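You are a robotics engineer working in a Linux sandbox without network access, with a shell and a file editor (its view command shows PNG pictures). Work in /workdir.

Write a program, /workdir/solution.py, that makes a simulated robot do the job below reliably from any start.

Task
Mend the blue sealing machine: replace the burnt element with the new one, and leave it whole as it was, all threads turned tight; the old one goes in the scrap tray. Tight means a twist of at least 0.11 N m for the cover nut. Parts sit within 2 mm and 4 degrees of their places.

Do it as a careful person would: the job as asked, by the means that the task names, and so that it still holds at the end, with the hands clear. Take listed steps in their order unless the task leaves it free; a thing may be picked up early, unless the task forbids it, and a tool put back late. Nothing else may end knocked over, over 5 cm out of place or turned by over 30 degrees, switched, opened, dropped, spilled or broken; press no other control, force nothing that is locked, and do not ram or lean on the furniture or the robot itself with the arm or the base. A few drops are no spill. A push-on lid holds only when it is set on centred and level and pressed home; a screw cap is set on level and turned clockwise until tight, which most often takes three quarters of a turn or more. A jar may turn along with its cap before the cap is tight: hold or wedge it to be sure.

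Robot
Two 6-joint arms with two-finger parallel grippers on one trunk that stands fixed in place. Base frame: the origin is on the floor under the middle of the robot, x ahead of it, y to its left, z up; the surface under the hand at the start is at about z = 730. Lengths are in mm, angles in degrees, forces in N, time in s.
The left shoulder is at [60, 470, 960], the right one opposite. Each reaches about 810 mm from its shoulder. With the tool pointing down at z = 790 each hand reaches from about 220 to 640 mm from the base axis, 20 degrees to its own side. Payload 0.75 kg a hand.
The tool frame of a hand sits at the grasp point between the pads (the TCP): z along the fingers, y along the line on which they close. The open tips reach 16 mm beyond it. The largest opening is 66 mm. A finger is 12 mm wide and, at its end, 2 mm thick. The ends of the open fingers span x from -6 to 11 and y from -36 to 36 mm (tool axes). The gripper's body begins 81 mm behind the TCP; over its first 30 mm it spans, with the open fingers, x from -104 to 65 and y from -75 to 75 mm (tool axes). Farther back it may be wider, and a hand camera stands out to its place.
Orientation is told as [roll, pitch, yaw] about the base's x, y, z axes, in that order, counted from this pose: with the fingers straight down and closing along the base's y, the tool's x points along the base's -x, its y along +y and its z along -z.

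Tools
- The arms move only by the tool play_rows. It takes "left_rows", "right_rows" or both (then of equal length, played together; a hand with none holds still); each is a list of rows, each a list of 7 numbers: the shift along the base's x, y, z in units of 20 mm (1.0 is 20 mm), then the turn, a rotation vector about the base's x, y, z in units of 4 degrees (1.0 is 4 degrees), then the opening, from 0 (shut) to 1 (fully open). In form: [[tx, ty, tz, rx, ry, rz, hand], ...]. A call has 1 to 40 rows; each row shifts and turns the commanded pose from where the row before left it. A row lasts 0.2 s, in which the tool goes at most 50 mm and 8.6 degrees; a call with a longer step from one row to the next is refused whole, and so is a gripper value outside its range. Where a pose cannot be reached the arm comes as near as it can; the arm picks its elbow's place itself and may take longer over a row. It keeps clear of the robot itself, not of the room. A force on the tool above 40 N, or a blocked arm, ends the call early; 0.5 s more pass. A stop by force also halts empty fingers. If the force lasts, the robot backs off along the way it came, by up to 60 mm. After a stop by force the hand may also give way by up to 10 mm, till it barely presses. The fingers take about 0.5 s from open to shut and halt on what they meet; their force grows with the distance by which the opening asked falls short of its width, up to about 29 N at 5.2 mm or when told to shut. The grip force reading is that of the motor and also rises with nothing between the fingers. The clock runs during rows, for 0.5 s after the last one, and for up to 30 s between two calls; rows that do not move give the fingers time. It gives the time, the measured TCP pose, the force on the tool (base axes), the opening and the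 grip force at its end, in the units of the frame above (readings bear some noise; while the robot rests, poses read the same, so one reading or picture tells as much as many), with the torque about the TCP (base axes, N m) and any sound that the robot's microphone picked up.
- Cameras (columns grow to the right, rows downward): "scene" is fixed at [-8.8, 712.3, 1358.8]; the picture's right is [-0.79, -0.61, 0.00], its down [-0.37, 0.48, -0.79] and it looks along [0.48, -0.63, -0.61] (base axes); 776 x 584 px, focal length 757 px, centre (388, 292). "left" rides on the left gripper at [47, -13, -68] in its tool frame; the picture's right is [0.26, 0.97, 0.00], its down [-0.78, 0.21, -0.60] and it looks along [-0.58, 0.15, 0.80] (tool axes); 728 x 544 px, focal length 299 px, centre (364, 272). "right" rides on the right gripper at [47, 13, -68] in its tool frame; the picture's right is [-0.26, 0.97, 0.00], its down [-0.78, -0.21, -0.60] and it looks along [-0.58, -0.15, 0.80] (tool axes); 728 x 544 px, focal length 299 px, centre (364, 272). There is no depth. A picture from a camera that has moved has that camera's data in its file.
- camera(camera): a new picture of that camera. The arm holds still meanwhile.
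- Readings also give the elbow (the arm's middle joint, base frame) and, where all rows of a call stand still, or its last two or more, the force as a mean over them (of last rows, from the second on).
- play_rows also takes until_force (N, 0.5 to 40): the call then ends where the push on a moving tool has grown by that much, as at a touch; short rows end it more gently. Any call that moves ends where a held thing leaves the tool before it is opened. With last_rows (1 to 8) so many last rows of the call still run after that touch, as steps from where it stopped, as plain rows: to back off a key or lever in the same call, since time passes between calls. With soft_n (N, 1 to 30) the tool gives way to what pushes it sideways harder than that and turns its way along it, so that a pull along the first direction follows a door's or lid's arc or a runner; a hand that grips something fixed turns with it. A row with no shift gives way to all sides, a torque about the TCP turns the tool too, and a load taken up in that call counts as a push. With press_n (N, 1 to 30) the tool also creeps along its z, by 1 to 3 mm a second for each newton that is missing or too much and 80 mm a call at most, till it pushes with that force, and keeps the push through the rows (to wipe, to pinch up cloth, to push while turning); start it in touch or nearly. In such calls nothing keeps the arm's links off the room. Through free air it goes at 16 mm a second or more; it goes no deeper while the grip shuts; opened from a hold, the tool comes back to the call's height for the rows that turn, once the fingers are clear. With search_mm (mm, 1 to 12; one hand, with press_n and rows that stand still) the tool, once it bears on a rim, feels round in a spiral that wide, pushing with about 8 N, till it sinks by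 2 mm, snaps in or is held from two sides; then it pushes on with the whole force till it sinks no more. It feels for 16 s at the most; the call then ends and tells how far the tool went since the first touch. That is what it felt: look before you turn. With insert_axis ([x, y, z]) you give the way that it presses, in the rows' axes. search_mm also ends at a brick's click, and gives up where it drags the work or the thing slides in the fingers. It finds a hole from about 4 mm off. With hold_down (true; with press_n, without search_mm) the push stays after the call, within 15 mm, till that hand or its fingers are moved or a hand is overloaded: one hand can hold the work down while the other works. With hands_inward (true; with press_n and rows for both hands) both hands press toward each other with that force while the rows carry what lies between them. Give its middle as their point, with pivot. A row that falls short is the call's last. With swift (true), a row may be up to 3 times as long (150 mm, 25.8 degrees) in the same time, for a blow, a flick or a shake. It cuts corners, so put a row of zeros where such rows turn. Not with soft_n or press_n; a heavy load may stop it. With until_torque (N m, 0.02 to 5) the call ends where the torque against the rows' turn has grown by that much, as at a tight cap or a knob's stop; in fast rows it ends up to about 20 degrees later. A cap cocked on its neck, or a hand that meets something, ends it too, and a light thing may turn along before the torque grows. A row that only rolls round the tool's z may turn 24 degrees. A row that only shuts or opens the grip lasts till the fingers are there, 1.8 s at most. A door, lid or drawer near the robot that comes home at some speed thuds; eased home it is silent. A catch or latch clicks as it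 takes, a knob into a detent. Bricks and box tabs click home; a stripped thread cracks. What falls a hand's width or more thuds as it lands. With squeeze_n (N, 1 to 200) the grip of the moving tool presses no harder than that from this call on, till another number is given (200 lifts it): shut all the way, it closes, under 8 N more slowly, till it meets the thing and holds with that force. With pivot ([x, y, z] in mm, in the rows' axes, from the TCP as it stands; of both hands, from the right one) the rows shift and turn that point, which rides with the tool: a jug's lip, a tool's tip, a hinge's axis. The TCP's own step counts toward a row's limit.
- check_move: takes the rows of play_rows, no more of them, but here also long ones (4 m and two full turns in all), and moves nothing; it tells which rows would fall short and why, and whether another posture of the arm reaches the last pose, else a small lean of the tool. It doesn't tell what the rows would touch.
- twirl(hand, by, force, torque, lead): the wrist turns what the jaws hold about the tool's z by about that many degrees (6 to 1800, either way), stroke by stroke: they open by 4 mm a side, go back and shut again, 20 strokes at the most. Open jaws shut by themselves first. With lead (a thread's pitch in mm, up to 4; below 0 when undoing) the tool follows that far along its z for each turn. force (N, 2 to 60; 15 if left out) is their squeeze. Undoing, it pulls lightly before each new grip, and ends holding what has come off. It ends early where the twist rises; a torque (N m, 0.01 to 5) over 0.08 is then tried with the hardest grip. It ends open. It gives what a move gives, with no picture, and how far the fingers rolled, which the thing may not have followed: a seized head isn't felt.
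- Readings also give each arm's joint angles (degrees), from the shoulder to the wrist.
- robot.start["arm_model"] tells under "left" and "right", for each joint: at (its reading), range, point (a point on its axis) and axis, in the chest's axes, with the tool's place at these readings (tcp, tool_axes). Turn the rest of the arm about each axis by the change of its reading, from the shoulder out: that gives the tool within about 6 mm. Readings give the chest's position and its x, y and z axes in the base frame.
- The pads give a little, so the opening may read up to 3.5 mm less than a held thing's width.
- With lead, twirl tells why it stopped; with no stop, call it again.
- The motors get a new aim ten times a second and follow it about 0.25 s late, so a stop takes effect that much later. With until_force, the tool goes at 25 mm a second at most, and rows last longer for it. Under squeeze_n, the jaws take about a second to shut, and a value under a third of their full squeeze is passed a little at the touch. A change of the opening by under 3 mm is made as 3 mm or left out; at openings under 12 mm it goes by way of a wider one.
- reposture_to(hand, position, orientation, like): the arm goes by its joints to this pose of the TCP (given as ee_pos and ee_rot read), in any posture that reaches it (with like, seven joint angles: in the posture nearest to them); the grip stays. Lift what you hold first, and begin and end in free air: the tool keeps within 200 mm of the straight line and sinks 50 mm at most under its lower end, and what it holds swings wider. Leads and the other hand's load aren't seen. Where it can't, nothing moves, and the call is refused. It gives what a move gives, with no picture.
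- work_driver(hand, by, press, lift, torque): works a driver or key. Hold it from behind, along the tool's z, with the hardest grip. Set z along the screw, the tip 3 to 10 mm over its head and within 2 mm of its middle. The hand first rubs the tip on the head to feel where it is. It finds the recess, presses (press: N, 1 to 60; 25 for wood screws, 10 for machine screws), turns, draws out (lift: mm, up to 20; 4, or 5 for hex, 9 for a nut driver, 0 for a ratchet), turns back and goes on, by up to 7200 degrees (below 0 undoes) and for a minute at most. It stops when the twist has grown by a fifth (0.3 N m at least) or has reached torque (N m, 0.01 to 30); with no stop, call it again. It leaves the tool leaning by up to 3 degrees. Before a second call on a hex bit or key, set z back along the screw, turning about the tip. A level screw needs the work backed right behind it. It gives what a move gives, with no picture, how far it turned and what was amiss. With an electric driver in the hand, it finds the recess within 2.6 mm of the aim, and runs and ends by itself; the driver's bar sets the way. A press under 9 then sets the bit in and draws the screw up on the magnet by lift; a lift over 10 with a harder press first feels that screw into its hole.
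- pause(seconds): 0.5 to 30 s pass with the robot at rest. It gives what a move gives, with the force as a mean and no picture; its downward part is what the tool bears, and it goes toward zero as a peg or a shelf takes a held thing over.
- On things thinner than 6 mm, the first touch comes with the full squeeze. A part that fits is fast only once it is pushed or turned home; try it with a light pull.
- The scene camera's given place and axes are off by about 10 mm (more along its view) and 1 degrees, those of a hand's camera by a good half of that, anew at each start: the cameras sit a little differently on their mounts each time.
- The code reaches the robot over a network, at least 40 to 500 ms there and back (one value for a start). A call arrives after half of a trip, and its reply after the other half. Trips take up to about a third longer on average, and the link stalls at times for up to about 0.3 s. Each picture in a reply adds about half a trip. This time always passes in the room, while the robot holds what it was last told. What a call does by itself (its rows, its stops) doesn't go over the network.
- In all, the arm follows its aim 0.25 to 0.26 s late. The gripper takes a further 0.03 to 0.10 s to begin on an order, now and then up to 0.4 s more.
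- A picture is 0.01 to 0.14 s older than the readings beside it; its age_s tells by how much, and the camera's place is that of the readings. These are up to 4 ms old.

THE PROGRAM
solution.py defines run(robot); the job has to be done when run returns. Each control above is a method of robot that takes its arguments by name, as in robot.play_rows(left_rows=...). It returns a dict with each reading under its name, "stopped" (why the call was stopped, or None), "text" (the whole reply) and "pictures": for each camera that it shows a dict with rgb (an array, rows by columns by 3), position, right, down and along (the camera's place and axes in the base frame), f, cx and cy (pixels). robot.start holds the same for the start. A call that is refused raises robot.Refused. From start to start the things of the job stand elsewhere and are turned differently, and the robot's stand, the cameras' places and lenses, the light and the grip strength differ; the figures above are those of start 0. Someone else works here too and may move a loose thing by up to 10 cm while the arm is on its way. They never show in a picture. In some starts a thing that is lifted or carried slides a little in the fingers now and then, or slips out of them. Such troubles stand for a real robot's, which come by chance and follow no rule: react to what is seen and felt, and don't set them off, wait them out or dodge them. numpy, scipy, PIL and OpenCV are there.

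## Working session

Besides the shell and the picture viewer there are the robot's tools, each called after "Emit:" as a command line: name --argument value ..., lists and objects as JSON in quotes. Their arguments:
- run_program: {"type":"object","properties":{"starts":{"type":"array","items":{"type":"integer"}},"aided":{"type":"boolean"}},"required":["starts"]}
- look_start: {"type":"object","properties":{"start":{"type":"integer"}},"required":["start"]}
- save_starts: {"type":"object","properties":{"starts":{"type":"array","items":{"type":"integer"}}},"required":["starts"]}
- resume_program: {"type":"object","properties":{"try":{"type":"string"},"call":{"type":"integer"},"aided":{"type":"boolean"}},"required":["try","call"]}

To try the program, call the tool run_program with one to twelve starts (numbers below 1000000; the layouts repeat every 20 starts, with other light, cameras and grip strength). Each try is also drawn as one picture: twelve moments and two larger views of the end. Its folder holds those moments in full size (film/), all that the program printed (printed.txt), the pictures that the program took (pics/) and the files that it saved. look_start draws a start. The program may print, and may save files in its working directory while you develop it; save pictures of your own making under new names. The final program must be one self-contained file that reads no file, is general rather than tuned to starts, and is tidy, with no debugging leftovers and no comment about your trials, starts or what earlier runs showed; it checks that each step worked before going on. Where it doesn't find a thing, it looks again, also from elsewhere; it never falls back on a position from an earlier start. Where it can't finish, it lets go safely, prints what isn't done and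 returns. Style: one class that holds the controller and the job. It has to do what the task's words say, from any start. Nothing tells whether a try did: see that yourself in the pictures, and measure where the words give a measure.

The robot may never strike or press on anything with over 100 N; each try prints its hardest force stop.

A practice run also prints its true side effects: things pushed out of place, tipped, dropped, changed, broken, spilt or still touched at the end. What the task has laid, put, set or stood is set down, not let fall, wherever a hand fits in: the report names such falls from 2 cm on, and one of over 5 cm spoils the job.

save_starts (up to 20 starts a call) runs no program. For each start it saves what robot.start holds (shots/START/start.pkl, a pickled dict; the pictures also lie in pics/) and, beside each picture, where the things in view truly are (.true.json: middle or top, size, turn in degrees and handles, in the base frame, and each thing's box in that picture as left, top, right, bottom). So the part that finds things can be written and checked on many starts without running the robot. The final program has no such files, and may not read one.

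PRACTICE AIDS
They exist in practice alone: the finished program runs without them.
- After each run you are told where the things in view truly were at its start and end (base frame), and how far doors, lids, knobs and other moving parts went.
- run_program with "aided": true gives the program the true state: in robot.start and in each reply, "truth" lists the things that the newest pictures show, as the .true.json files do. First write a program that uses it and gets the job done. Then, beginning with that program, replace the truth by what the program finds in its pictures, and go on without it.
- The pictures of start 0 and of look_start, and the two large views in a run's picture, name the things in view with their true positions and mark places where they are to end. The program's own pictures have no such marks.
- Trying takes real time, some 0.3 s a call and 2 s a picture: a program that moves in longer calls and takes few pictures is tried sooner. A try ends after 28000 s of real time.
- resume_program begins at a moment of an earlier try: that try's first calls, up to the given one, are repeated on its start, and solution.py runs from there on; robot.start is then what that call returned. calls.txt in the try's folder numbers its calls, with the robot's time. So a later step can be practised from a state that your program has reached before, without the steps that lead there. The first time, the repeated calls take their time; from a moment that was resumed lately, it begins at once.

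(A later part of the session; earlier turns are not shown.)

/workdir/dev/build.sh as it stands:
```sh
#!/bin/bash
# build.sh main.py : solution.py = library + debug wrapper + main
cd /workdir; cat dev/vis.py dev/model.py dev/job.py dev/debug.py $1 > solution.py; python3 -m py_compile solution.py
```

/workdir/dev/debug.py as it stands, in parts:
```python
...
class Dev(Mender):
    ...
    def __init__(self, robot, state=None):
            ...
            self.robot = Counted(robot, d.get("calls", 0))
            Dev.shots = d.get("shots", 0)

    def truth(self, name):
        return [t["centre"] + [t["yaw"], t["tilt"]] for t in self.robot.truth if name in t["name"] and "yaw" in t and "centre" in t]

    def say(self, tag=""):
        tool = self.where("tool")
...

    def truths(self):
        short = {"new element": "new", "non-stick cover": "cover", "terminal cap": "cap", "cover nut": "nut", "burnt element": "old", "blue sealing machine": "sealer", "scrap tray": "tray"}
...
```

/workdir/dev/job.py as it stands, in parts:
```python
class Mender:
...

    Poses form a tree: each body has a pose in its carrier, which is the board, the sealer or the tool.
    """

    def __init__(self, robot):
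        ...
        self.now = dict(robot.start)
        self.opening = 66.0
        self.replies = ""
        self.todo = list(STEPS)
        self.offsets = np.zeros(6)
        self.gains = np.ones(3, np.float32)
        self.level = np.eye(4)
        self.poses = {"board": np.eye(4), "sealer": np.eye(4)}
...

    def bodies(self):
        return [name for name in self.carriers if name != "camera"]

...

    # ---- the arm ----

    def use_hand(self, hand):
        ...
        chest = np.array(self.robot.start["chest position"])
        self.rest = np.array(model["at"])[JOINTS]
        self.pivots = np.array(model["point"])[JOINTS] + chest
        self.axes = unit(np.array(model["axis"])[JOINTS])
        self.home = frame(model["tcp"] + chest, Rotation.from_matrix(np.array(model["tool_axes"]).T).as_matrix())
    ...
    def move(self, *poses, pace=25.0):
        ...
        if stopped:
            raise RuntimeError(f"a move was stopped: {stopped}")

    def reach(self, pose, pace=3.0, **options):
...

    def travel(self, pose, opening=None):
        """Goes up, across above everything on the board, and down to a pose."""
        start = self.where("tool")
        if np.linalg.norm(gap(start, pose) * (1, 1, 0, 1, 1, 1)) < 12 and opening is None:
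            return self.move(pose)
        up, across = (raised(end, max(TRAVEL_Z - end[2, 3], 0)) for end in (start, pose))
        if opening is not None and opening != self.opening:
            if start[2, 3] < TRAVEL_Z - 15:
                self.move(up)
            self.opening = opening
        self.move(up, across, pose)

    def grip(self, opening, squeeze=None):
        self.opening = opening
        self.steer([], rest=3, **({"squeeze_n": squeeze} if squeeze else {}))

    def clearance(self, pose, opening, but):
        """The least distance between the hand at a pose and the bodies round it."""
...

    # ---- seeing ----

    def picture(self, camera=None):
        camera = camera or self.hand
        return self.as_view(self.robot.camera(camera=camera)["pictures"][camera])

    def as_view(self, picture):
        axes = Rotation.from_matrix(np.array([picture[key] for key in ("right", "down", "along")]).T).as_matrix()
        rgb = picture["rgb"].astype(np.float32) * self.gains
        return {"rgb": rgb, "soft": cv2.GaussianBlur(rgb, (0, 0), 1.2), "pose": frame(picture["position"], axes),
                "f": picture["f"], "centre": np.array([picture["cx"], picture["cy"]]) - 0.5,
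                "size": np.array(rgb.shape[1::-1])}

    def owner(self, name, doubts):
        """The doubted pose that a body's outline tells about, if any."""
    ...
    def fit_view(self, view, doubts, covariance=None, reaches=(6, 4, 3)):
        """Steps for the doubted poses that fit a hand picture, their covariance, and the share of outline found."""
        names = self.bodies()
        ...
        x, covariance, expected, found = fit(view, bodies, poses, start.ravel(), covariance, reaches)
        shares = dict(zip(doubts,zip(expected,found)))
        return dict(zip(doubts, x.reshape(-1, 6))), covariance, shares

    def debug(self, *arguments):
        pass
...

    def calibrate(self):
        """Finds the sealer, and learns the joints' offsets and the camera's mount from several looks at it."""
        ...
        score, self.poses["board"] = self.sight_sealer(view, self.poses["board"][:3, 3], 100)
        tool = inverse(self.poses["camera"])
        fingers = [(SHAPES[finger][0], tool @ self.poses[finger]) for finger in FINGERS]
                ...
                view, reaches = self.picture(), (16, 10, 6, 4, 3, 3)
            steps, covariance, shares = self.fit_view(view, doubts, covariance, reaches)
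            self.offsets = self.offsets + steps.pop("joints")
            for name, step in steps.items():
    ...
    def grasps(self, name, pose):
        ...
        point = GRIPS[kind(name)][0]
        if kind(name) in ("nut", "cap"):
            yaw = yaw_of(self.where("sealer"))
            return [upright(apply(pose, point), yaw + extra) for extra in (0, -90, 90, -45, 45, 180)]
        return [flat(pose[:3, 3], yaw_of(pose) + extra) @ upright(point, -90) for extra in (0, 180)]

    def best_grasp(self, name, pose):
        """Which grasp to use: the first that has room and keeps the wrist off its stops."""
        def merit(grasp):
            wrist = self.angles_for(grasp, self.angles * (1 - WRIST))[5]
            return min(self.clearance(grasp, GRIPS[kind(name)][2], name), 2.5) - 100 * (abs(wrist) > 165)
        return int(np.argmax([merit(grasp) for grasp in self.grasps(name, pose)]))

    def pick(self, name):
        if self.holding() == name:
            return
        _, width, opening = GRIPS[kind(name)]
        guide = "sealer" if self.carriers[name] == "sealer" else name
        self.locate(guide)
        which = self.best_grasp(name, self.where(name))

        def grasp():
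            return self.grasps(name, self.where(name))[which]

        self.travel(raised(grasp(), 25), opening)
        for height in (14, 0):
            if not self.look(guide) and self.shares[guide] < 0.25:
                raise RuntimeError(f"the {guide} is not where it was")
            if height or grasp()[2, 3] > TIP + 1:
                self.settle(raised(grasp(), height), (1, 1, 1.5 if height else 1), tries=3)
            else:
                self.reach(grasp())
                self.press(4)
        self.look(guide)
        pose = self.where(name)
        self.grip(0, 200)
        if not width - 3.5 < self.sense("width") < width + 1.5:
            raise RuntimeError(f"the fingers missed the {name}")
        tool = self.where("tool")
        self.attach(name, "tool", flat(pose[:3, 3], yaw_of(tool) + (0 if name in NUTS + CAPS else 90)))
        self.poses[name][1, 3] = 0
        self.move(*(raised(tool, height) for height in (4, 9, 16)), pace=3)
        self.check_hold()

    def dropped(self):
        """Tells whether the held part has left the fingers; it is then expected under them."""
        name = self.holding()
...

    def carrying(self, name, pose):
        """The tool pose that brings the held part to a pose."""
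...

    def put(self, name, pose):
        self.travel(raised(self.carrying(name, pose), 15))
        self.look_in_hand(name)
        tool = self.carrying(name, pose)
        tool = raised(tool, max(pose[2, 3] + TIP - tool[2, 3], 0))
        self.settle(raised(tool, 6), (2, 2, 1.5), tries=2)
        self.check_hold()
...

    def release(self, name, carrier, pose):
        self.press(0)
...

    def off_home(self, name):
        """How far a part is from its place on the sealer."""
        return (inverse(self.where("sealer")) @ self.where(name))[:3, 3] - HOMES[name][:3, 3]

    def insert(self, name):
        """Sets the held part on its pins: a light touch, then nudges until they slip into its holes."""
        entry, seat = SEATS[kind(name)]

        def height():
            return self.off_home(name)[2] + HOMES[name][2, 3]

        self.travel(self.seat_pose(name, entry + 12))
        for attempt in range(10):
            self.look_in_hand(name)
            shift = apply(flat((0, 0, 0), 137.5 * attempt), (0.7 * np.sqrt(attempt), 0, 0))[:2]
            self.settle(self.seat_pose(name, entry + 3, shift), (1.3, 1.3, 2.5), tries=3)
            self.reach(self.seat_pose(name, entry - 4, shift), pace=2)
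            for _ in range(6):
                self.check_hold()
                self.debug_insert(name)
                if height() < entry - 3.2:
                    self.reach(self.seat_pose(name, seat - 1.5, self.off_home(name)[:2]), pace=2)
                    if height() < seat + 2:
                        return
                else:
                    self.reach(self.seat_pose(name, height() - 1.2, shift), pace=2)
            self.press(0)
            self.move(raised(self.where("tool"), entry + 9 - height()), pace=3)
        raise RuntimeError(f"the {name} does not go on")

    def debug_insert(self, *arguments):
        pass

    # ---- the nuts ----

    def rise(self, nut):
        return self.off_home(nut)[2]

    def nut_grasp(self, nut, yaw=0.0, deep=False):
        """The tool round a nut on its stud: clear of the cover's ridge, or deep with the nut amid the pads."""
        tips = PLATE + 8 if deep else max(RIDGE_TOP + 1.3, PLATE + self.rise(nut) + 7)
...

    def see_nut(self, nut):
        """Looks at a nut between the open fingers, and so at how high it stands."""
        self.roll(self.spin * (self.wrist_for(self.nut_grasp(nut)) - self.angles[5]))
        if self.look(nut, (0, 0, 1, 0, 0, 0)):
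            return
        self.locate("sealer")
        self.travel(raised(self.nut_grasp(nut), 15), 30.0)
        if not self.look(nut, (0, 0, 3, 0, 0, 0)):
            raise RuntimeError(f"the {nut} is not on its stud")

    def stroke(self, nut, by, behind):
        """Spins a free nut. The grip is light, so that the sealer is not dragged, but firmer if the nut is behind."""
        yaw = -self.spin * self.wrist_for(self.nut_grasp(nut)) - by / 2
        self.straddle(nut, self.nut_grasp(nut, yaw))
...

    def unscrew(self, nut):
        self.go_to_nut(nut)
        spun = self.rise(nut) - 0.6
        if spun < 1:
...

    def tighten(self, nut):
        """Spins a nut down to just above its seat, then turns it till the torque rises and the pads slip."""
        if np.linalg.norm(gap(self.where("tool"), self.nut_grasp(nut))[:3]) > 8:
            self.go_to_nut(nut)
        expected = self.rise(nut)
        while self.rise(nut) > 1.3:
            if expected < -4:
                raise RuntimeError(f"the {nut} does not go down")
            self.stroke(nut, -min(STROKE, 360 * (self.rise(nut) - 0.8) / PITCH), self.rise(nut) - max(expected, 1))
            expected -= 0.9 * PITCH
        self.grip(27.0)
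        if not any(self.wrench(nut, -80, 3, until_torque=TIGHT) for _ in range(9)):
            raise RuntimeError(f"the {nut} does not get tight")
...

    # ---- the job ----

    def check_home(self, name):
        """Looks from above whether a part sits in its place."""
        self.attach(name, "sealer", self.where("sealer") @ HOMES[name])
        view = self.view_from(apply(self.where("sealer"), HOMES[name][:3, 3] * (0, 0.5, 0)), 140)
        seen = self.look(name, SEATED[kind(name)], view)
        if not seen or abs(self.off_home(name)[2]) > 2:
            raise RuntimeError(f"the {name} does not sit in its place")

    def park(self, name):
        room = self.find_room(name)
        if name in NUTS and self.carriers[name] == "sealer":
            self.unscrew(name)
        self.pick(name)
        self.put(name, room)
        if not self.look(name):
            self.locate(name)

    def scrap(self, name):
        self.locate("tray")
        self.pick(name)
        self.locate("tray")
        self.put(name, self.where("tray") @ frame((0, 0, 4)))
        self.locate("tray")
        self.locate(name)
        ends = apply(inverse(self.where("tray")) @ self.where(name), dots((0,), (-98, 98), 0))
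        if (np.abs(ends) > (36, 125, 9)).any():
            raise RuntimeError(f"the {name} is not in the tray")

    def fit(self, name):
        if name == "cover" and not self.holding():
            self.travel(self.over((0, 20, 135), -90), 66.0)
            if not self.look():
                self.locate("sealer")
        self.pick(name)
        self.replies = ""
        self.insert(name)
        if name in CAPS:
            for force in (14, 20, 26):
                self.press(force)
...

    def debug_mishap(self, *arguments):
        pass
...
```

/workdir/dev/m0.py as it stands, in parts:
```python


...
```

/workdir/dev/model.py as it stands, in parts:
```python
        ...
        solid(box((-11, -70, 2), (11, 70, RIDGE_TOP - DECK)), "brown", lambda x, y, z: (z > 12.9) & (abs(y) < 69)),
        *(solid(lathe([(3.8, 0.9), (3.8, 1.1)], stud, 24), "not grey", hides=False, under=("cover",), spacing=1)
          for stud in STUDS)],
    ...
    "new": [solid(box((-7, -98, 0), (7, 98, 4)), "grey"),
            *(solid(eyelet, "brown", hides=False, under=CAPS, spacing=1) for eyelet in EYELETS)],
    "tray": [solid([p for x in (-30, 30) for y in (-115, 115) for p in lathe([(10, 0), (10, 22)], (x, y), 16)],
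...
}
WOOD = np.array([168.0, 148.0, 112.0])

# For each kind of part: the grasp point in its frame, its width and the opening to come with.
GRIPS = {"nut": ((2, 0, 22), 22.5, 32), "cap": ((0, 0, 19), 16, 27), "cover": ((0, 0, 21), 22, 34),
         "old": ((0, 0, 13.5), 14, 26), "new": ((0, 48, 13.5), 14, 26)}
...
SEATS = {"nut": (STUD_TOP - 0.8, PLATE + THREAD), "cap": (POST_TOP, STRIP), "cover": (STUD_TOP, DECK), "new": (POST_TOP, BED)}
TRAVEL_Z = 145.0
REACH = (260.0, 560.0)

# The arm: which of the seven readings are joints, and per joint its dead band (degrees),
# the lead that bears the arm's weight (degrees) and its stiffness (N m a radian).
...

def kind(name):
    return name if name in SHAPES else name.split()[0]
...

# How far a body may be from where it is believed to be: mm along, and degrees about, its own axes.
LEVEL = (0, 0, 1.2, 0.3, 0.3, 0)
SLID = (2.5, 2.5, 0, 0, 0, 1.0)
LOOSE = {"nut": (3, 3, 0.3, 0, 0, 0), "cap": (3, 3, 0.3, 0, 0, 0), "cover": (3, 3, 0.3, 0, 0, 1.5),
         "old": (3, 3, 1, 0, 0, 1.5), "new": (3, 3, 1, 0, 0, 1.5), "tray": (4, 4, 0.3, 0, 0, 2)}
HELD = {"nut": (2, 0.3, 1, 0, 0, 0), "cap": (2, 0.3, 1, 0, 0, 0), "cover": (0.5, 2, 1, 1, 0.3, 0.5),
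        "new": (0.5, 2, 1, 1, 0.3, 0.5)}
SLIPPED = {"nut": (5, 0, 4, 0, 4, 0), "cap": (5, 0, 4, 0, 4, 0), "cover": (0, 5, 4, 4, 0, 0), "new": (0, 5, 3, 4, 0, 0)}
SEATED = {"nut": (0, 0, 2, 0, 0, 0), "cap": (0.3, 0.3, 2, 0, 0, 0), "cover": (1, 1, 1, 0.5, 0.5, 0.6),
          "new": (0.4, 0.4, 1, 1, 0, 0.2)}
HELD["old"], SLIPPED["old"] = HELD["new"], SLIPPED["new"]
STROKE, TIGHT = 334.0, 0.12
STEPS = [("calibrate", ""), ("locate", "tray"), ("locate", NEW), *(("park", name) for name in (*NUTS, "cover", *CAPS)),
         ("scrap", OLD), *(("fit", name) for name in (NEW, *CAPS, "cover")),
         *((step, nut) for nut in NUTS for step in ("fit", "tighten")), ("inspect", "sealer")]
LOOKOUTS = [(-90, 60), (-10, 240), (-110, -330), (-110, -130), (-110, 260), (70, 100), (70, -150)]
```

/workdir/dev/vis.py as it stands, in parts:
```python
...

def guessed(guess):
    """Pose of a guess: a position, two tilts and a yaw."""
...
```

View /tmp/a.png

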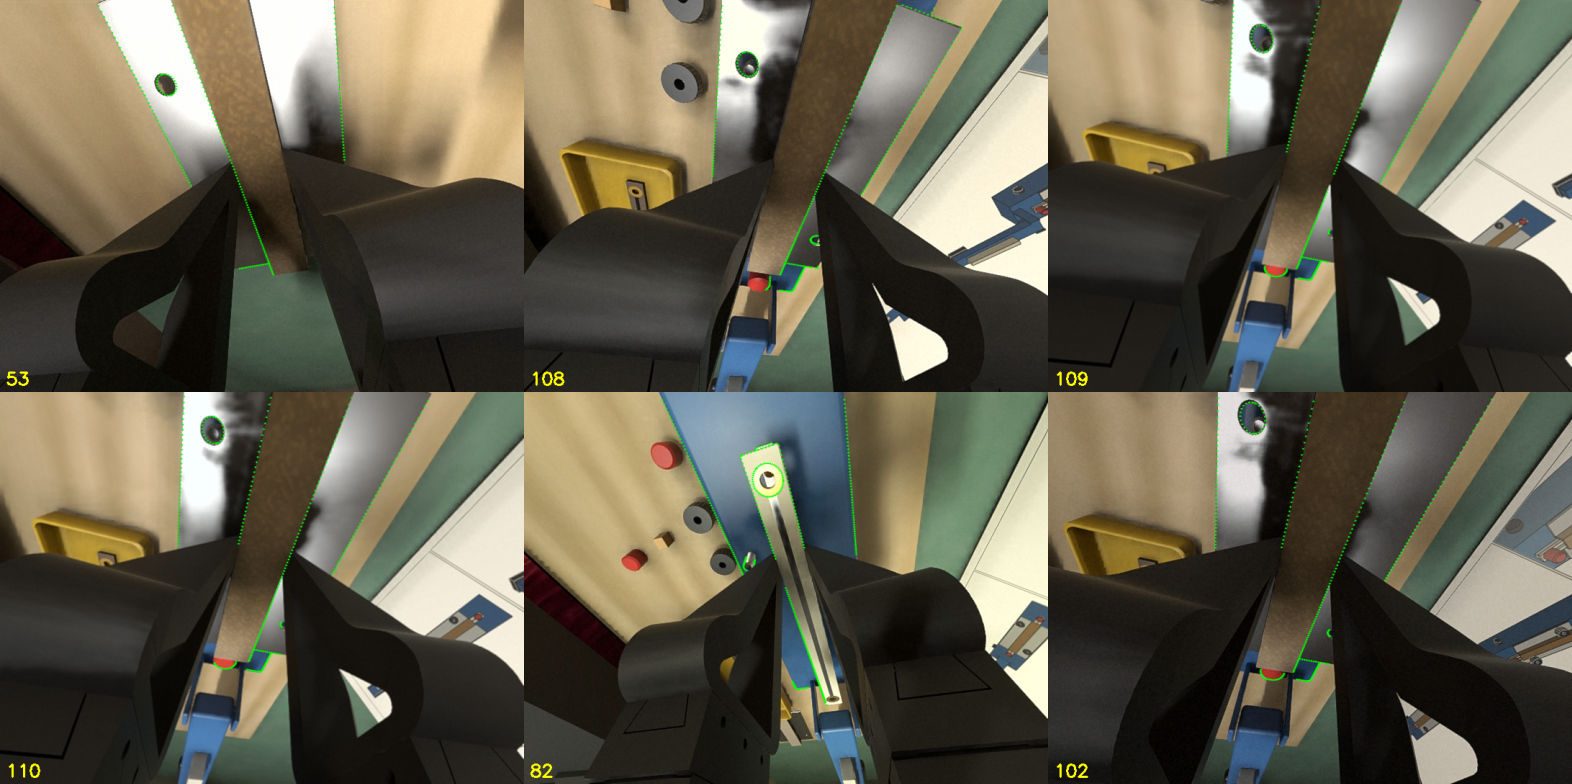

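```bash
cd /workdir; python3 - <<'EOF'
def rep(a,b):
    global s
    assert s.count(a)==1,(s.count(a),a)
    s=s.replace(a,b)
def cut(a,b,new):
    global s
    i=s.index(a); j=s.index(b,i); s=s[:i]+new+s[j:]
s=open('dev/vis.py').read()
rep('''def guessed(guess):''','''def share_found(expected, found):
    """How much of an outline was found; little if nothing of it shows where the body ends."""
    return min(found.sum() / max(expected.sum(), 12), 0.2 + (found[1] + 2) / (expected[1] + 2))


def guessed(guess):''')
open('dev/vis.py','w').write(s)

s=open('dev/model.py').read()
rep('stud, 24), "not grey", hides=False','stud, 24), "any", hides=False')
rep('*(solid(eyelet, "brown", hides=False','*(solid(eyelet, "any", hides=False')
cut("WOOD = np","ZZZ" if 0 else "# For each kind of part: the grasp",'''WOOD = np.array([168.0, 148.0, 112.0])
TWINS = {name: other for pair in (NUTS, CAPS, ELEMENTS) for name, other in (pair, pair[::-1])}

''')
cut("TRAVEL_Z = ","ZZZ" if 0 else "# The arm: which",'''STROKE, TIGHT = 334.0, 0.12
TRAVEL_Z = 145.0
REACH = (260.0, 560.0)
LOOKOUTS = [(-90, 60), (-10, 240), (-110, -330), (-110, -130), (-110, 260), (70, 100), (70, -150)]
STEPS = [("calibrate", "arm"), ("locate", "tray"), ("locate", NEW),
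         *(("park", name) for name in (*NUTS, "cover", *CAPS)), ("scrap", OLD),
         *(("fit", name) for name in (NEW, *CAPS, "cover")), *(("tighten", nut) for nut in NUTS), ("inspect", "sealer")]

''')
s=s[:s.index("def kind(name)")].rstrip()+'''

# How far a body may be from where it is believed to be: mm along, and degrees about, its own axes.
LEVEL = (0, 0, 1.2, 0.3, 0.3, 0)
SLID = (2.5, 2.5, 0, 0, 0, 1.0)
ROUND = ("nut", "cap")
STRIPS = ("old", "new")
LOOSE = {**dict.fromkeys(ROUND, (3, 3, 0.3, 0, 0, 0)), **dict.fromkeys(STRIPS, (3, 3, 1, 0, 0, 1.5)),
         "cover": (3, 3, 0.3, 0, 0, 1.5), "tray": (4, 4, 0.3, 0, 0, 2), "sealer": SLID}
ASKEW = {**dict.fromkeys(STRIPS, (3, 3, 2, 1.5, 0, 1.5)), "cover": (3, 3, 2, 1.5, 1.5, 1.5)}
FALLEN = {**dict.fromkeys(ROUND, (4, 4, 5, 0, 0, 0)), **dict.fromkeys(STRIPS, (4, 6, 8, 4, 0, 2)),
          "cover": (6, 6, 8, 5, 5, 3), "tray": (6, 6, 0, 0, 0, 2), "sealer": (6, 6, 0, 0, 0, 2)}
HELD = {**dict.fromkeys(ROUND, (2, 0.3, 1, 0, 0, 0)), **dict.fromkeys((*STRIPS, "cover"), (0.5, 2, 1, 1, 0.3, 0.5))}
SLIPPED = {**dict.fromkeys(ROUND, (5, 0, 4, 0, 4, 0)), **dict.fromkeys((*STRIPS, "cover"), (0, 5, 3, 4, 0, 0))}
SEATED = {"nut": (0.3, 0.3, 2, 0, 0, 0), "cap": (0.3, 0.3, 2, 0, 0, 0), "cover": (1, 1, 1, 0.5, 0.5, 0.6),
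          "new": (0.4, 0.4, 1, 1, 0, 0.2)}


def kind(name):
    return name if name in SHAPES else name.split()[0]


def upright(position, yaw=0.0):
    """Pose of the tool pointing straight down."""
    return flat(position, yaw) @ frame(axes=DOWN)


def half_size(name):
    return np.abs(SHAPES[kind(name)][0]["corners"][:, :2]).max(0)


def hand_points(opening):
    """Points over the fingers and the gripper's body, in the tool's frame."""
    finger = np.vstack([corners[:4] + share * (corners[4:] - corners[:4]) + (0, opening / 2, 0)
                        for corners in (FINGER_END, FINGER_ROOT) for share in np.linspace(0, 1, 9)])
    return np.vstack([finger, finger * (1, -1, 1), dots(np.linspace(-104, 65, 12), np.linspace(-75, 75, 11), -81)])
'''
open('dev/model.py','w').write(s)

s=open('dev/job.py').read()
rep('''    Poses form a tree: each body has a pose in its carrier, which is the board, the sealer or the tool.
''','''    Poses form a tree: each body has a pose in its carrier, which is the board, the sealer or the tool.
    A lost part has no carrier; its pose tells where on the board it was last.
''')
rep('''        self.opening = 66.0
        self.replies = ""
        self.todo = list(STEPS)
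        self.offsets = np.zeros(6)
        self.gains = np.ones(3, np.float32)
        self.level''','''        self.hand = None
        self.opening = 66.0
        self.replies = ""
        self.todo = list(STEPS)
        self.rooms = {}
        self.absent = set()
        self.offsets = np.zeros(6)
        self.gains = np.ones(3, np.float32)
        self.level''')
rep('''    def bodies(self):
''','''    def lose(self, name):
        self.poses[name] = self.where(name)
        del self.carriers[name]

    def bodies(self):
''')
rep('''    # ---- the arm ----
''','''    def off_home(self, name):
        """How far a part is from its place on the sealer."""
        return (inverse(self.where("sealer")) @ self.where(name))[:3, 3] - HOMES[name][:3, 3]

    def lies(self, name):
        """Whether a part lies flat on the bare board."""
        return abs(self.where(name)[2, 3]) < 3 and tilt_of(self.where(name)) < 3

    def standing(self, but):
        """The solid shapes on the board with their poses, but for those of one body."""
        layout = self.layout()
        return [(shape, layout[name]) for name in self.bodies() if name != but and self.carriers[name] != "tool"
                for shape in SHAPES[kind(name)] if shape["hides"]]

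    def ground(self, places, but=None, margin=0.0):
        """The height of what stands on the board at places, or within a margin of them."""
        heights = np.zeros(places.shape[:-1])
        for shape, pose in self.standing(but):
            axes = turn((0, 0, yaw_of(pose)))
            corners, turned = apply(pose, shape["corners"]) @ axes, places[..., :2] @ axes[:2, :2]
            within = (turned > corners.min(0)[:2] - margin) & (turned < corners.max(0)[:2] + margin)
            heights = np.maximum(heights, within.all(-1) * corners[:, 2].max())
        return heights

    def clearance(self, pose, name):
        """The least distance between other things and the hand when it comes to a pose to grip a part."""
        points = apply(pose, hand_points(GRIPS[kind(name)][2]))
        return min((apply(inverse(place), points) @ shape["planes"][:, :3].T + shape["planes"][:, 3]).max(1).min()
                   for shape, place in self.standing(name))

    def safe_height(self, route):
        """The least height of the tool at which the hand and its load pass over everything along a route."""
        held = self.holding()
        points = np.vstack([hand_points(66)[::3], hand_points(20)[::3]])
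        if held:
            points = np.vstack([points, apply(self.poses[held], rim(*half_size(held), 0))])
        poses = [between(a, b, share) for a, b in zip(route, route[1:]) for share in np.linspace(0, 1, 25)]
        places = np.array([apply(raised(pose, -pose[2, 3]), points) for pose in poses])
        return max((self.ground(places, margin=15) - places[..., 2]).max() + 15, TRAVEL_Z)

    # ---- the arm ----
''')
rep('''        self.rest = np.array(model["at"])[JOINTS]
''','''        self.rest = np.array(model["at"])[JOINTS]
        self.ranges = np.array(model["range"])[JOINTS]
''')
rep('''            raise RuntimeError(f"a move was stopped: {stopped}")
''','''            raise RuntimeError(f"a move was {stopped}")
        if np.linalg.norm(gap(self.where("tool"), poses[-1])[:3]) > 30:
            raise RuntimeError("a move fell short")
''')
cut("    def travel(self","    def grip(self",'''    def travel(self, pose, opening=None):
        """Goes up, across by the lowest clear route, and down to a pose."""
        start = self.where("tool")
        if np.linalg.norm(gap(start, pose) * (1, 1, 0, 1, 1, 1)) < 12 and opening is None:
            return self.move(pose)
        corners = [self.within_reach(frame((a[0, 3], b[1, 3], 0), between(start, pose, 0.5)[:3, :3]))
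                   for a, b in ((start, pose), (pose, start))]
        route = min([[start, pose], *([start, corner, pose] for corner in corners)], key=self.safe_height)
        height = self.safe_height(route)
        route = [raised(stop, max(height - stop[2, 3], 0)) for stop in route]
        if opening is not None and opening != self.opening:
            if start[2, 3] < height - 15:
                self.move(route[0])
            self.opening = opening
        self.move(*route, pose)

''')
cut("    def clearance(self, pose, opening, but)","    # ---- seeing","")
cut("    def picture(self","    def owner(self",'''    def picture(self, camera=None):
        camera = camera or self.hand
        picture = self.robot.camera(camera=camera)["pictures"][camera]
        axes = Rotation.from_matrix(np.array([picture[key] for key in ("right", "down", "along")]).T).as_matrix()
        rgb = picture["rgb"].astype(np.float32) * self.gains
        return {"rgb": rgb, "soft": cv2.GaussianBlur(rgb, (0, 0), 1.2), "pose": frame(picture["position"], axes),
                "f": picture["f"], "centre": np.array([picture["cx"], picture["cy"]]) - 0.5,
                "size": np.array(rgb.shape[1::-1])}

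''')
rep('''their covariance, and the share of outline found."""''','''their covariance, and the outlines expected and found."""''')
cut("        shares = dict(zip(doubts,zip","    def calibrate(self)",'''        return dict(zip(doubts, x.reshape(-1, 6))), covariance, dict(zip(doubts, zip(expected, found)))

    def look(self, name="sealer", doubt=None, view=None):
        """Corrects the pose of a body from a hand picture, and tells whether that body shows.

        The sealer's pose is corrected with it, unless the body lies apart on the board.
        Bodies that should show and do not are noted as absent.
        """
        usual = HELD if self.carriers[name] == "tool" else ASKEW if tilt_of(self.poses[name]) > 2 else LOOSE
        doubts = {"board": LEVEL, "sealer": SLID, name: doubt or usual.get(kind(name), LOOSE[kind(name)])}
        self.poses["board"] = self.level
        steps, _, outlines = self.fit_view(view or self.picture(), doubts)
        bodies = {name} if self.carriers[name] == "board" else {name, "sealer"}
        shown = {body for body in bodies if share_found(*outlines[body]) > 0.45}
        self.absent = {body for body in bodies - shown if outlines[body][0].sum() > 12}
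        if outlines["sealer"][1].sum() < 50:
            shown.discard("sealer")
        for body in shown | ({"board"} if shown else set()):
            self.poses[body] = self.poses[body] @ nudge(steps[body])
        return name in shown

    def best_fit(self, name, carrier, poses, doubt, view):
        """Fits a body to a picture from each of some poses; gives the best share of outline and that pose."""
        kept, results = (dict(self.poses), dict(self.carriers)), [(0.0, None)]
        for pose in poses:
            self.poses[name], self.carriers[name] = pose, carrier
            for scale, reaches in ((1, (14, 10, 6, 4)), (0.5, (6, 4, 3))):
                steps, _, outlines = self.fit_view(view, {name: np.array(doubt) * scale}, reaches=reaches)
                self.poses[name] = self.poses[name] @ nudge(steps[name])
            results.append((share_found(*outlines[name]), self.poses[name]))
        self.poses, self.carriers = kept
        return max(results, key=lambda result: result[0])

    def scorer(self, view, marks):
        layout = self.layout()
        screens = [(shape, inverse(layout["camera"]) @ layout[name]) for name in self.bodies()
                   if self.carriers[name] == "tool" for shape in SHAPES[kind(name)] if shape["hides"]]
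        return mark_scorer(view, layout["camera"], marks, screens)

    def spot(self, name, view, centre, radius):
        """Seeks a loose thing round a place, by its colours and then its outline; gives that share and its pose."""
        colours, layout = self.scorer(view, MARKS[kind(name)]), self.layout()

        def score(guesses):
            allowed = (self.radius(guesses) < REACH[1] + 60) & (guesses[:, 2] > -3)
            if TWINS.get(name) in layout:
                allowed &= np.linalg.norm(guesses[:, :3] - layout[TWINS[name]][:3, 3], axis=1) > 12
            return colours(guesses) * allowed

        yaw, swing = (yaw_of(layout[name]), 45) if name == "sealer" else (0, 0 if kind(name) in ROUND else 90)
        guesses = scatter((*centre[:2], 0, 0, 0, yaw), (radius, radius, 0, 0, 0, swing), int(radius * 400))
        if name in HOMES:
            guesses[:, 2] = self.ground(guesses, name)
        doubt = np.array(FALLEN[kind(name)])
        strides = [doubt * (1, 1, 0, 0, 0, 1), *([doubt] if kind(name) in ASKEW else [])]
        poses = [guessed(guess) for stride in strides for guess, merit in zip(*climb(score, guesses, stride, 3))
                 if merit > 0.55]
        share, pose = self.best_fit(name, "board", poses, doubt, view)
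        if share and tilt_of(pose) < 3:
            pose, floor = flat(pose[:3, 3], yaw_of(pose)), self.ground(pose[:3, 3], name) if name in HOMES else 0
            if pose[2, 3] < floor + 5 and floor < 10:
                pose[2, 3] = floor
        return share, pose

    def view_from(self, place, height, yaw=0.0):
        """A picture from above a place on the board; empty fingers are opened for it."""
        pose = self.within_reach(flat((*place[:2], 0), yaw_of(self.where("sealer")) + yaw) @ upright((10, 0, 0)))
        self.travel(raised(pose, max(height, self.safe_height([pose, pose]))), None if self.holding() else 66.0)
        return self.picture()

    def lookouts(self):
        return apply(self.where("sealer"), [(x, y, 0) for x, y in LOOKOUTS])

    def confirm(self, name, pose):
        """Looks closely at where a loose thing should be, and takes its pose if it is there or near."""
        height = 190 if name == "tray" else max(TRAVEL_Z, pose[2, 3] + 120)
        view = self.view_from(pose[:3, 3], height, 0 if self.radius(pose[:3, 3]) > REACH[0] - 30 else 90 * self.spin)
        if name in self.carriers and self.look(name, view=view):
            return True
        share, pose = self.spot(name, view, pose[:3, 3], 60)
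        if share > 0.55:
            self.attach(name, "board", pose)
        return share > 0.55 and self.look(name, view=view)

    def locate(self, name):
        """Finds a loose thing: where it was, else round there, else anywhere on the board."""
        stands = [(place, 0) for place in self.lookouts()]
        if name in self.poses:
            last = self.where(name) if name in self.carriers else self.poses[name]
            if self.confirm(name, last):
                return
            stands[:0] = [(last[:3, 3], yaw) for yaw in (0, 110, -110)]
        for place, yaw in stands:
            view = self.view_from(place, 220, yaw)
            share, pose = self.spot(name, view, self.where("tool")[:3, 3], 260)
            if share > 0.4 and self.confirm(name, pose):
                return
        raise RuntimeError(f"the {name} was not found")

    def find_room(self, name):
        """A bare place on the board where a part can be set down and taken up again."""
        half, yaw = half_size(name), yaw_of(self.where("sealer"))
        x, y = half + (10, 10) if name == "cover" else (22, 26)
        marks = [("wood", dots(np.linspace(-x, x, 9), np.linspace(-y, y, 13), 0))]
        lookouts = self.lookouts()[1 if name == "cover" else 0:]
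        for lookout in lookouts[self.radius(lookouts) < REACH[1]]:
            view = self.view_from(lookout, 220)
            self.look(view=view)
            rooms = scatter((*lookout, 0, 0, yaw), (150, 150, 0, 0, 0, 0), 10000)
            rooms = rooms[(self.radius(rooms) > REACH[0]) & (self.radius(rooms) < REACH[1])]
            rooms = rooms[self.scorer(view, marks)(rooms) > 0.93]
            edges = rooms[:, None, :3] + apply(flat((0, 0, 0), yaw), rim(*half, 0))
            rooms = rooms[self.ground(edges, name, 22).max(1) == 0]
            for room in rooms[np.argsort(np.linalg.norm(rooms[:, :3] - lookout, axis=1))]:
                if self.clearance(self.grasps(name, guessed(room))[0], name) > 8:
                    return guessed(room)
        raise RuntimeError(f"there is no room for the {name}")

    def sight_sealer(self, view, centre, radius):
        """How well the whole sealer shows in a picture, and its rough pose in the base frame."""
        guesses = scatter((*centre[:2], BOARD_Z, 0, 0, 0), (radius, radius, 0, 0, 0, 180), 150000)
        score = mark_scorer(view, view["pose"], MARKS["whole sealer"])
        (guess,), (merit,) = climb(score, guesses, (12, 12, 0, 0, 0, 6), 1)
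        return merit, guessed(guess)

''')
cut("    def calibrate(self)","        tool = inverse(self.poses[\"camera\"])",'''    def calibrate(self, _):
        """Finds the sealer, and learns the joints' offsets and the camera's mount from several looks at it."""
        self.offsets, self.poses["cover"] = np.zeros(6), HOMES["cover"]
        for camera in ("scene", "left", "right"):
            merit, self.poses["board"] = self.sight_sealer(self.picture(camera), (400, 0), 400)
            if merit > 0.7:
                break
        else:
            raise RuntimeError("the sealer was not found")
        hand, idle = ("left", "right") if self.poses["board"][1, 3] > 0 else ("right", "left")
        self.use_hand(idle)
        self.move(inverse(self.poses["board"]) @ upright((330, 470 * self.spin, 1040)))
        self.use_hand(hand)
        self.move(upright((0, 0, 210), 0 if abs(yaw_of(self.poses["board"])) < 90 else 180))
        view = self.picture()
        self.poses["board"] = self.sight_sealer(view, self.poses["board"][:3, 3], 150)[1]
''')
rep('''            steps, covariance, shares = self.fit_view(view, doubts, covariance, reaches)
''','''            steps, covariance, outlines = self.fit_view(view, doubts, covariance, reaches)
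            if share_found(*outlines["sealer"]) < 0.3:
                raise RuntimeError("the sealer is not where it was seen")
''')
rep('''        if kind(name) in ("nut", "cap"):
            yaw = yaw_of''','''        if kind(name) in ROUND:
            yaw = yaw_of''')
rep("return [flat(pose[:3, 3], yaw_of(pose) + extra) @ upright(point, -90) for extra in (0, 180)]",
    '''first = 0 if abs(yaw_of(inverse(self.where("sealer")) @ pose)) < 90 else 180
        return [pose @ flat((0, 0, 0), first + extra) @ upright(point, -90) for extra in (0, 180)]''')
cut("    def best_grasp(self","    def carrying(self",'''    def best_grasp(self, name, pose):
        """Which grasp to use: the first that has room and keeps the joints off their stops."""
        def merit(grasp):
            angles = self.angles_for(grasp, self.angles * (1 - WRIST))
            free = (angles > self.ranges[:, 0] + 3).all() and (angles < self.ranges[:, 1] - 3).all()
            return min(self.clearance(grasp, name), 2.5) + 100 * (free and abs(angles[5]) < 165)
        return int(np.argmax([merit(grasp) for grasp in self.grasps(name, pose)]))

    def approach(self, name):
        """Brings the open fingers round a part, looking again and again on the way."""
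        guide = "sealer" if self.carriers[name] == "sealer" else name
        self.locate(guide)
        which = self.best_grasp(name, self.where(name))
        self.travel(backed(self.grasps(name, self.where(name))[which], 25), GRIPS[kind(name)][2])
        for height in (14, 0, None):
            self.look(guide)
            if guide in self.absent:
                raise RuntimeError(f"the {guide} is not where it was")
            grasp = self.grasps(name, self.where(name))[which]
            if height == 0 and kind(name) in STRIPS and grasp[2, 3] < TIP + 5:
                self.reach(grasp)
                self.press(4)
            elif height is not None:
                self.settle(backed(grasp, height), (1, 1, 1.5 if height else 1), tries=3)

    def pick(self, name):
        self.approach(name)
        pose, width = self.where(name), GRIPS[kind(name)][1]
        self.grip(0, 200)
        if not width - 3.5 < self.sense("width") < width + 1.5:
            self.lose(name)
            raise RuntimeError(f"the fingers missed the {name}")
        tool, carrier = self.where("tool"), self.carriers[name]
        self.attach(name, "tool", pose @ flat((0, 0, 0), yaw_of(inverse(pose) @ tool) + 90 * (kind(name) not in ROUND)))
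        self.poses[name][1, 3] = 0
        self.follow(self.path_through([raised(tool, height) for height in (4, 9, 16)], 3))
        self.check_hold()
        if name in NUTS and carrier == "sealer":
            self.look()
        if "sealer" in self.absent or gap(tool, self.where("tool"))[2] < 4:
            self.reach(tool)
            self.release(name, carrier, pose)
            raise RuntimeError(f"the {name} does not come free")

    def dropped(self):
        """Tells whether the held part has left the fingers; it is then lost."""
        name = self.holding()
        if name and self.sense("width") < GRIPS[kind(name)][1] - 4:
            self.lose(name)
            self.poses[name][2, 3] = self.ground(self.poses[name][:3, 3])
            return True
        return False

    def check_hold(self):
        if self.dropped():
            raise RuntimeError("a part slipped out of the fingers")

    def look_in_hand(self, name):
        """Sees how the held part sits in the fingers, also if it has slid or swung."""
        self.check_hold()
        view = self.picture()
        if not self.look(name, view=view):
            ways = (0,) if kind(name) in ROUND else (0, -12, 12, -24, 24)
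            poses = [frame((slide, 0, TIP), turn((0, swing, 0))) @ frame((0, 0, -TIP)) @ self.poses[name]
                     for slide in ways for swing in ways]
            share, pose = self.best_fit(name, "tool", poses, SLIPPED[kind(name)], view)
            if share > 0.55:
                self.poses[name] = pose
                self.look(name, view=view)

''')
cut("    def put(self","    def release(self",'''    def put(self, name):
        """Sets the held part down in its room."""
        room = self.rooms[name]
        self.travel(raised(self.carrying(name, room), 18))
        self.look_in_hand(name)
        tool = self.carrying(name, room)
        tool = raised(tool, max(room[2, 3] + TIP - tool[2, 3], 0))
        self.settle(raised(tool, 6), (2, 2, 1.5), tries=2)
        self.check_hold()
        self.reach(raised(tool, -2))
        self.release(name, "board", room)

''')
cut("    def off_home(self, name):\n        \"\"\"How far a part is from its place on the sealer.\"\"\"\n        return (inverse(self.where(\"sealer\")) @ self.where(name))[:3, 3] - HOMES[name][:3, 3]\n\n    def insert","    def insert","")
rep('''            self.look_in_hand(name)
            shift''','''            self.look_in_hand(name)
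            if "sealer" in self.absent:
                raise RuntimeError("the sealer is not where it was")
            shift''')
rep("                self.debug_insert(name)\n","")
cut("    def debug_insert","    # ---- the nuts","")
cut("    def see_nut(self","    def stroke(self",'''    def see_nut(self, nut):
        """Looks at a nut between the open fingers, and so at how high it stands."""
        self.poses[nut] = raised(HOMES[nut], self.rise(nut))
        self.roll(self.spin * (self.wrist_for(self.nut_grasp(nut)) - self.angles[5]))
        if self.look(nut, (0, 0.5, 1, 0, 0, 0)):
            return
        self.locate("sealer")
        self.travel(raised(self.nut_grasp(nut), 15), 30.0)
        if not self.look(nut, (0, 0.5, 3, 0, 0, 0)):
            self.lose(nut)
            raise RuntimeError(f"the {nut} is not on its stud")

''')
rep('''    def unscrew(self, nut):
''','''    def unscrew(self, nut):
        self.attach(nut, "sealer")
''')
cut("    def tighten(self","        expected = self.rise",'''    def tighten(self, nut):
        """Spins a nut down to just above its seat, then turns it till the torque rises and the pads slip."""
        if self.on_stud(nut) and (self.carriers[nut] == "sealer" or self.rise(nut) < THREAD - 1.5):
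            self.attach(nut, "sealer")
            self.go_to_nut(nut)
        else:
            self.pick(nut)
            self.insert(nut)
            self.let_nut_go(nut, 30.0)
            self.attach(nut, "sealer", self.where("sealer") @ raised(HOMES[nut], THREAD))
            self.see_nut(nut)
''')
rep('''            if expected < -4:
''','''            if expected < -4:
                self.lose(nut)
''')
rep('''    def nut_grasp(self''','''    def on_stud(self, nut):
        return np.linalg.norm(self.off_home(nut)[:2]) < 3 and abs(self.rise(nut)) < THREAD + 4

    def nut_grasp(self''')
s=s[:s.index("    # ---- the job ----")]+'''    # ---- the job ----

    def check_home(self, name):
        """Looks from above whether a part sits in its place."""
        self.attach(name, "sealer", self.where("sealer") @ HOMES[name])
        place = apply(self.where("sealer"), HOMES[name][:3, 3] * (0, 0.5, 0))
        for yaw in (0, -45):
            if self.look(name, SEATED[kind(name)], self.view_from(place, TRAVEL_Z, yaw)):
                if abs(self.off_home(name)[2]) < 2:
                    return
        self.lose(name)
        raise RuntimeError(f"the {name} does not sit in its place")

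    def park(self, name):
        """Takes a part off the sealer and sets it down on the board."""
        if not self.lies(name):
            self.rooms[name] = self.find_room(name)
            if name in NUTS and self.on_stud(name):
                self.unscrew(name)
            self.pick(name)
            self.put(name)
            if not self.look(name):
                self.locate(name)
        if not self.lies(name):
            raise RuntimeError(f"the {name} does not lie on the board")

    def in_tray(self, name):
        self.locate("tray")
        self.rooms[name] = self.where("tray") @ frame((0, 0, 4))
        if self.carriers[name] == "board":
            self.locate(name)
        ends = apply(inverse(self.where("tray")) @ self.where(name), dots((0,), (-98, 98), 0))
        return (np.abs(ends) < (36, 125, 9)).all()

    def scrap(self, name):
        if not self.in_tray(name):
            self.pick(name)
            self.in_tray(name)
            self.put(name)
            if not self.in_tray(name):
                raise RuntimeError(f"the {name} is not in the tray")

    def fit(self, name):
        """Takes a part up and sets it on its pins; a cap is pressed till it snaps."""
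        if name == "cover" and self.lies(name):
            self.travel(self.over((0, 20, 135), -90), 66.0)
            if not self.look():
                self.locate("sealer")
        if name == NEW:
            self.rooms.setdefault(name, self.where(name))
        self.pick(name)
        self.replies = ""
        self.insert(name)
        for force in (14, 20, 26) if name in CAPS else ():
            self.press(force)
            if "snap" in self.replies:
                break
        self.release(name, "sealer", self.where("sealer") @ HOMES[name])
        self.check_home(name)
        if name in CAPS and "snap" not in self.replies:
            raise RuntimeError(f"the {name} did not snap on")

    def inspect(self, name):
        self.scrap(OLD)
        self.locate(name)
        view = self.picture()
        for part in (*NUTS, *CAPS, "cover"):
            if not self.look(part, SEATED[kind(part)], view):
                self.check_home(part)

    def recover(self):
        """After a mishap: lifts the hand clear, sets down what it holds and finds what is lost."""
        if not self.hand:
            return
        self.dropped()
        self.press(0)
        if not self.holding() and self.opening == 0:
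            self.grip(min(self.sense("width") + 8, 66))
        tool = self.where("tool")
        self.reach(raised(tool, max(TRAVEL_Z - tool[2, 3], 0)), pace=10)
        if not self.dropped() and self.holding():
            self.put(self.holding())
        for name in HOMES:
            if name in self.poses and name not in self.carriers:
                self.locate(name)

    def attempt(self, action, *arguments):
        """Does something; gives what went wrong, if anything."""
        try:
            action(*arguments)
        except (RuntimeError, ValueError, self.robot.Refused) as mishap:
            return str(mishap)
        return None

    def run(self):
        mishaps = []
        while self.todo and len(mishaps) < 6:
            step, name = self.todo[0]
            mishap = (mishaps and self.attempt(self.recover)) or self.attempt(getattr(self, step), name)
            if mishap:
                mishaps.append(mishap)
            else:
                mishaps, self.todo = [], self.todo[1:]
        if self.todo:
            self.attempt(self.recover)
            print(f"Stopped because {mishaps[-1]}. Not done:", "; ".join(" ".join(step) for step in self.todo))
        else:
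            self.attempt(self.travel, self.over((-20, 0, 240)))
            print("The sealer is mended.")
'''
open('dev/job.py','w').write(s)

s=open('dev/debug.py').read()
cut("    def debug(self","    def truths(self",'''    quiet = False

    def fit_view(self, view, doubts, covariance=None, reaches=(6, 4, 3)):
        steps, covariance, outlines = super().fit_view(view, doubts, covariance, reaches)
        if not Dev.quiet:
            layout = self.layout(steps)
            self.keep(view, doubts=doubts, x=np.ravel(list(steps.values())), placed=[inverse(layout["camera"]) @ layout[n] for n in self.bodies()])
            log(f"look {Dev.shots} [{self.robot.calls}]", " ".join(f"{n}:{share_found(*outlines[n]):.2f}/{outlines[n][0].sum():.0f}{s[np.array(doubts[n]) > 0]}" for n, s in steps.items()))
        return steps, covariance, outlines

    def best_fit(self, name, carrier, poses, doubt, view):
        Dev.quiet = True
        best = super().best_fit(name, carrier, poses, doubt, view)
        Dev.quiet = False
        pose = best[1] if best[1] is None else self.where(carrier) @ best[1]
        self.keep(view, spot=(name, (best[0], pose)))
        log(f"spot {Dev.shots} [{self.robot.calls}] {name} in {carrier} of {len(poses)} {best[0]:.2f}", pose is not None and f"{pose[:3, 3]} yaw {yaw_of(pose):.1f} tilt {tilt_of(pose):.1f}")
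        return best

    def sight_sealer(self, *a):
        r = super().sight_sealer(*a)
        log("sight", r[0], r[1][:3, 3], yaw_of(r[1]))
        return r

''')
cut("    def debug_mishap(self","    def see_nut(self",'''    def attempt(self, action, *arguments):
        def wrapped(*a):
            try:
                action(*a)
            except Exception as mishap:
                self.mishaps = getattr(self, "mishaps", 0) + 1
                log("== MISHAP", action.__name__, a, repr(mishap), " <- ".join(f.name for f in _traceback.extract_tb(mishap.__traceback__)[::-1]))
                log("   truth", self.truths())
                print(f"mishap t={self.now['t']:.0f} call {self.robot.calls}", action.__name__, *[x for x in a if isinstance(x, str)], str(mishap)[:90])
                self.checkpoint(f"mishap{self.mishaps}")
                raise
        result = super().attempt(wrapped, *arguments)
        if not result and self.todo and action.__name__ == self.todo[0][0]:
            log("   truth", self.truths())
            todo, self.todo = self.todo, self.todo[1:]
            self.checkpoint("_".join(todo[0]).replace(" ", ""))
            self.todo = todo
        return result

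''')
rep('''            Dev.shots = d.get("shots", 0)
''','''            Dev.shots = d.get("shots", 0)
            self.__dict__.setdefault("rooms", {})
            self.__dict__.setdefault("absent", set())
            self.ranges = np.array(robot.start["arm_model"][self.hand]["range"])[JOINTS] if "arm_model" in robot.start else np.array([[-175, 175], [-104, 70], [2, 178], [-175, 175], [-105, 126], [-175, 175]])
            self.todo = [t for t in self.todo if not (t[0] == "fit" and t[1] in NUTS)]
''')
open('dev/debug.py','w').write(s)
EOF
dev/build.sh dev/m0.py; python3 - <<'EOF'
import pickle
d=pickle.load(open('/workdir/shots/0/start.pkl','rb')); print(d['arm_model']['left']['range'], d['arm_model']['right']['range'])
EOF
for r in runs/03[01]*; do echo $r $(grep -c "heard: snap" $r/log.txt) $(grep -c "checkpoint fit_cap" $r/log.txt); done
```

```text
[[-175.0, 175.0], [-104.0, 70.0], [0.0, 0.0], [2.0, 178.0], [-175.0, 175.0], [-105.0, 126.0], [-175.0, 175.0]] [[-175.0, 175.0], [-104.0, 70.0], [0.0, 0.0], [2.0, 178.0], [-175.0, 175.0], [-105.0, 126.0], [-175.0, 175.0]]
runs/030_start1 2 2
runs/030_start8 2 2
runs/031_start22 2 2
runs/031_start24 2 2
runs/031_start27 0 0
runs/031_start30 2 2
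runs/031_start33 0 0
runs/031_start35 2 2
```

```bash
cd /workdir; cat > /tmp/t.py <<'EOF'
exec(open('/workdir/dev/lk.py').read().split("if __name__")[0])
import glob,os,json,time
class R:
    def __init__(s,st): s.start=st
    def camera(s,camera): return s.start
for k in range(20):
    st=pickle.load(open(f'/workdir/shots/{k}/start.pkl','rb')); m=Mender(R(st))
    t=[t for t in json.load(open(glob.glob(f'/workdir/shots/{k}/**/*scene*.true.json',recursive=True)[0]))['things'] if t['name']=='non-stick cover'][0]['centre']
    out=[]
    t0=time.time()
    for cam in ('scene','left','right'):
        s,p=m.sight_sealer(m.picture(cam),(400,0),400); out.append(f"{cam} {s:.2f} {(p[:2,3]-t[:2]).round()} {yaw_of(p):.0f}")
    print(k,t[:2],' | '.join(out),f'{time.time()-t0:.1f}')
EOF
python3 /tmp/t.py
```

```text
0 [380.0, 190.0] scene 1.00 [ 1. -4.] 0 | left 0.78 [  9. -41.] 2 | right 0.49 [  29. -408.] 127 2.7
1 [380.0, 240.0] scene 1.00 [-14.  25.] -2 | left 0.81 [ -1. -10.] -178 | right 0.49 [  37. -453.] 125 2.8
2 [380.0, 190.0] scene 0.98 [ 17. -17.] -0 | left 0.71 [-14. -27.] -0 | right 0.73 [5. 2.] 2 2.8
3 [380.0, 190.0] scene 0.96 [-29. -17.] -3 | left 0.75 [54. 17.] -152 | right 0.91 [-8. -7.] -3 2.8
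4 [380.0, 140.0] scene 0.99 [25.  3.] 1 | left 0.70 [36. -4.] -163 | right 0.96 [21. 14.] 0 2.9
5 [380.0, 190.0] scene 0.97 [-34.  27.] 2 | left 0.78 [-5.  0.] -3 | right 0.50 [  32. -406.] 126 2.9
6 [380.0, 190.0] scene 0.98 [ 29. -27.] -0 | left 0.82 [14.  6.] -176 | right 0.78 [-14.   3.] 3 2.9
7 [430.0, -160.0] scene 0.91 [-15.   4.] -180 | left 0.77 [-4. 12.] -5 | right 0.80 [ 16. -12.] 1 2.9
8 [430.0, -160.0] scene 0.99 [  5. -45.] -1 | left 0.68 [-17.  13.] 2 | right 0.96 [-8.  3.] 1 2.9
9 [380.0, 190.0] scene 0.99 [  8. -17.] -0 | left 0.82 [ 24. -28.] -175 | right 0.78 [ 7. 17.] -3 3.0
10 [430.0, -160.0] scene 0.99 [ 15. -11.] 1 | left 0.65 [-127.   91.] -82 | right 0.74 [-3. 16.] -3 2.9
11 [380.0, 190.0] scene 0.97 [ -4. -29.] -1 | left 0.73 [22. 18.] 1 | right 0.50 [  29. -404.] 126 2.8
12 [380.0, 190.0] scene 1.00 [5. 6.] 0 | left 0.73 [-9. -8.] 1 | right 0.49 [  37. -559.] 126 2.8
13 [380.0, 190.0] scene 0.91 [25. 29.] -1 | left 0.72 [-16.  15.] -1 | right 0.74 [ 8. -7.] -3 2.9
14 [380.0, 190.0] scene 1.00 [ 4. 21.] 1 | left 0.68 [-9. 21.] -4 | right 0.87 [-0. 16.] 1 3.0
15 [380.0, 190.0] scene 1.00 [ 16. -15.] -1 | left 0.70 [5. 2.] 2 | right 0.79 [-5.  1.] 1 3.3
16 [380.0, 190.0] scene 0.97 [-4. 13.] 1 | left 0.70 [34. 13.] 16 | right 0.80 [ 6. -3.] -180 3.2
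17 [380.0, 190.0] scene 0.98 [  7. -46.] -1 | left 0.73 [46. 12.] -151 | right 0.76 [-0. -8.] 6 3.0
18 [430.0, -160.0] scene 0.97 [-4. -2.] 6 | left 0.68 [-20.   8.] -1 | right 0.73 [-14. -24.] 3 2.9
19 [430.0, -160.0] scene 0.99 [-15.  50.] 4 | left 0.69 [ 3. 10.] 4 | right 0.77 [11. 11.] -4 2.9
```

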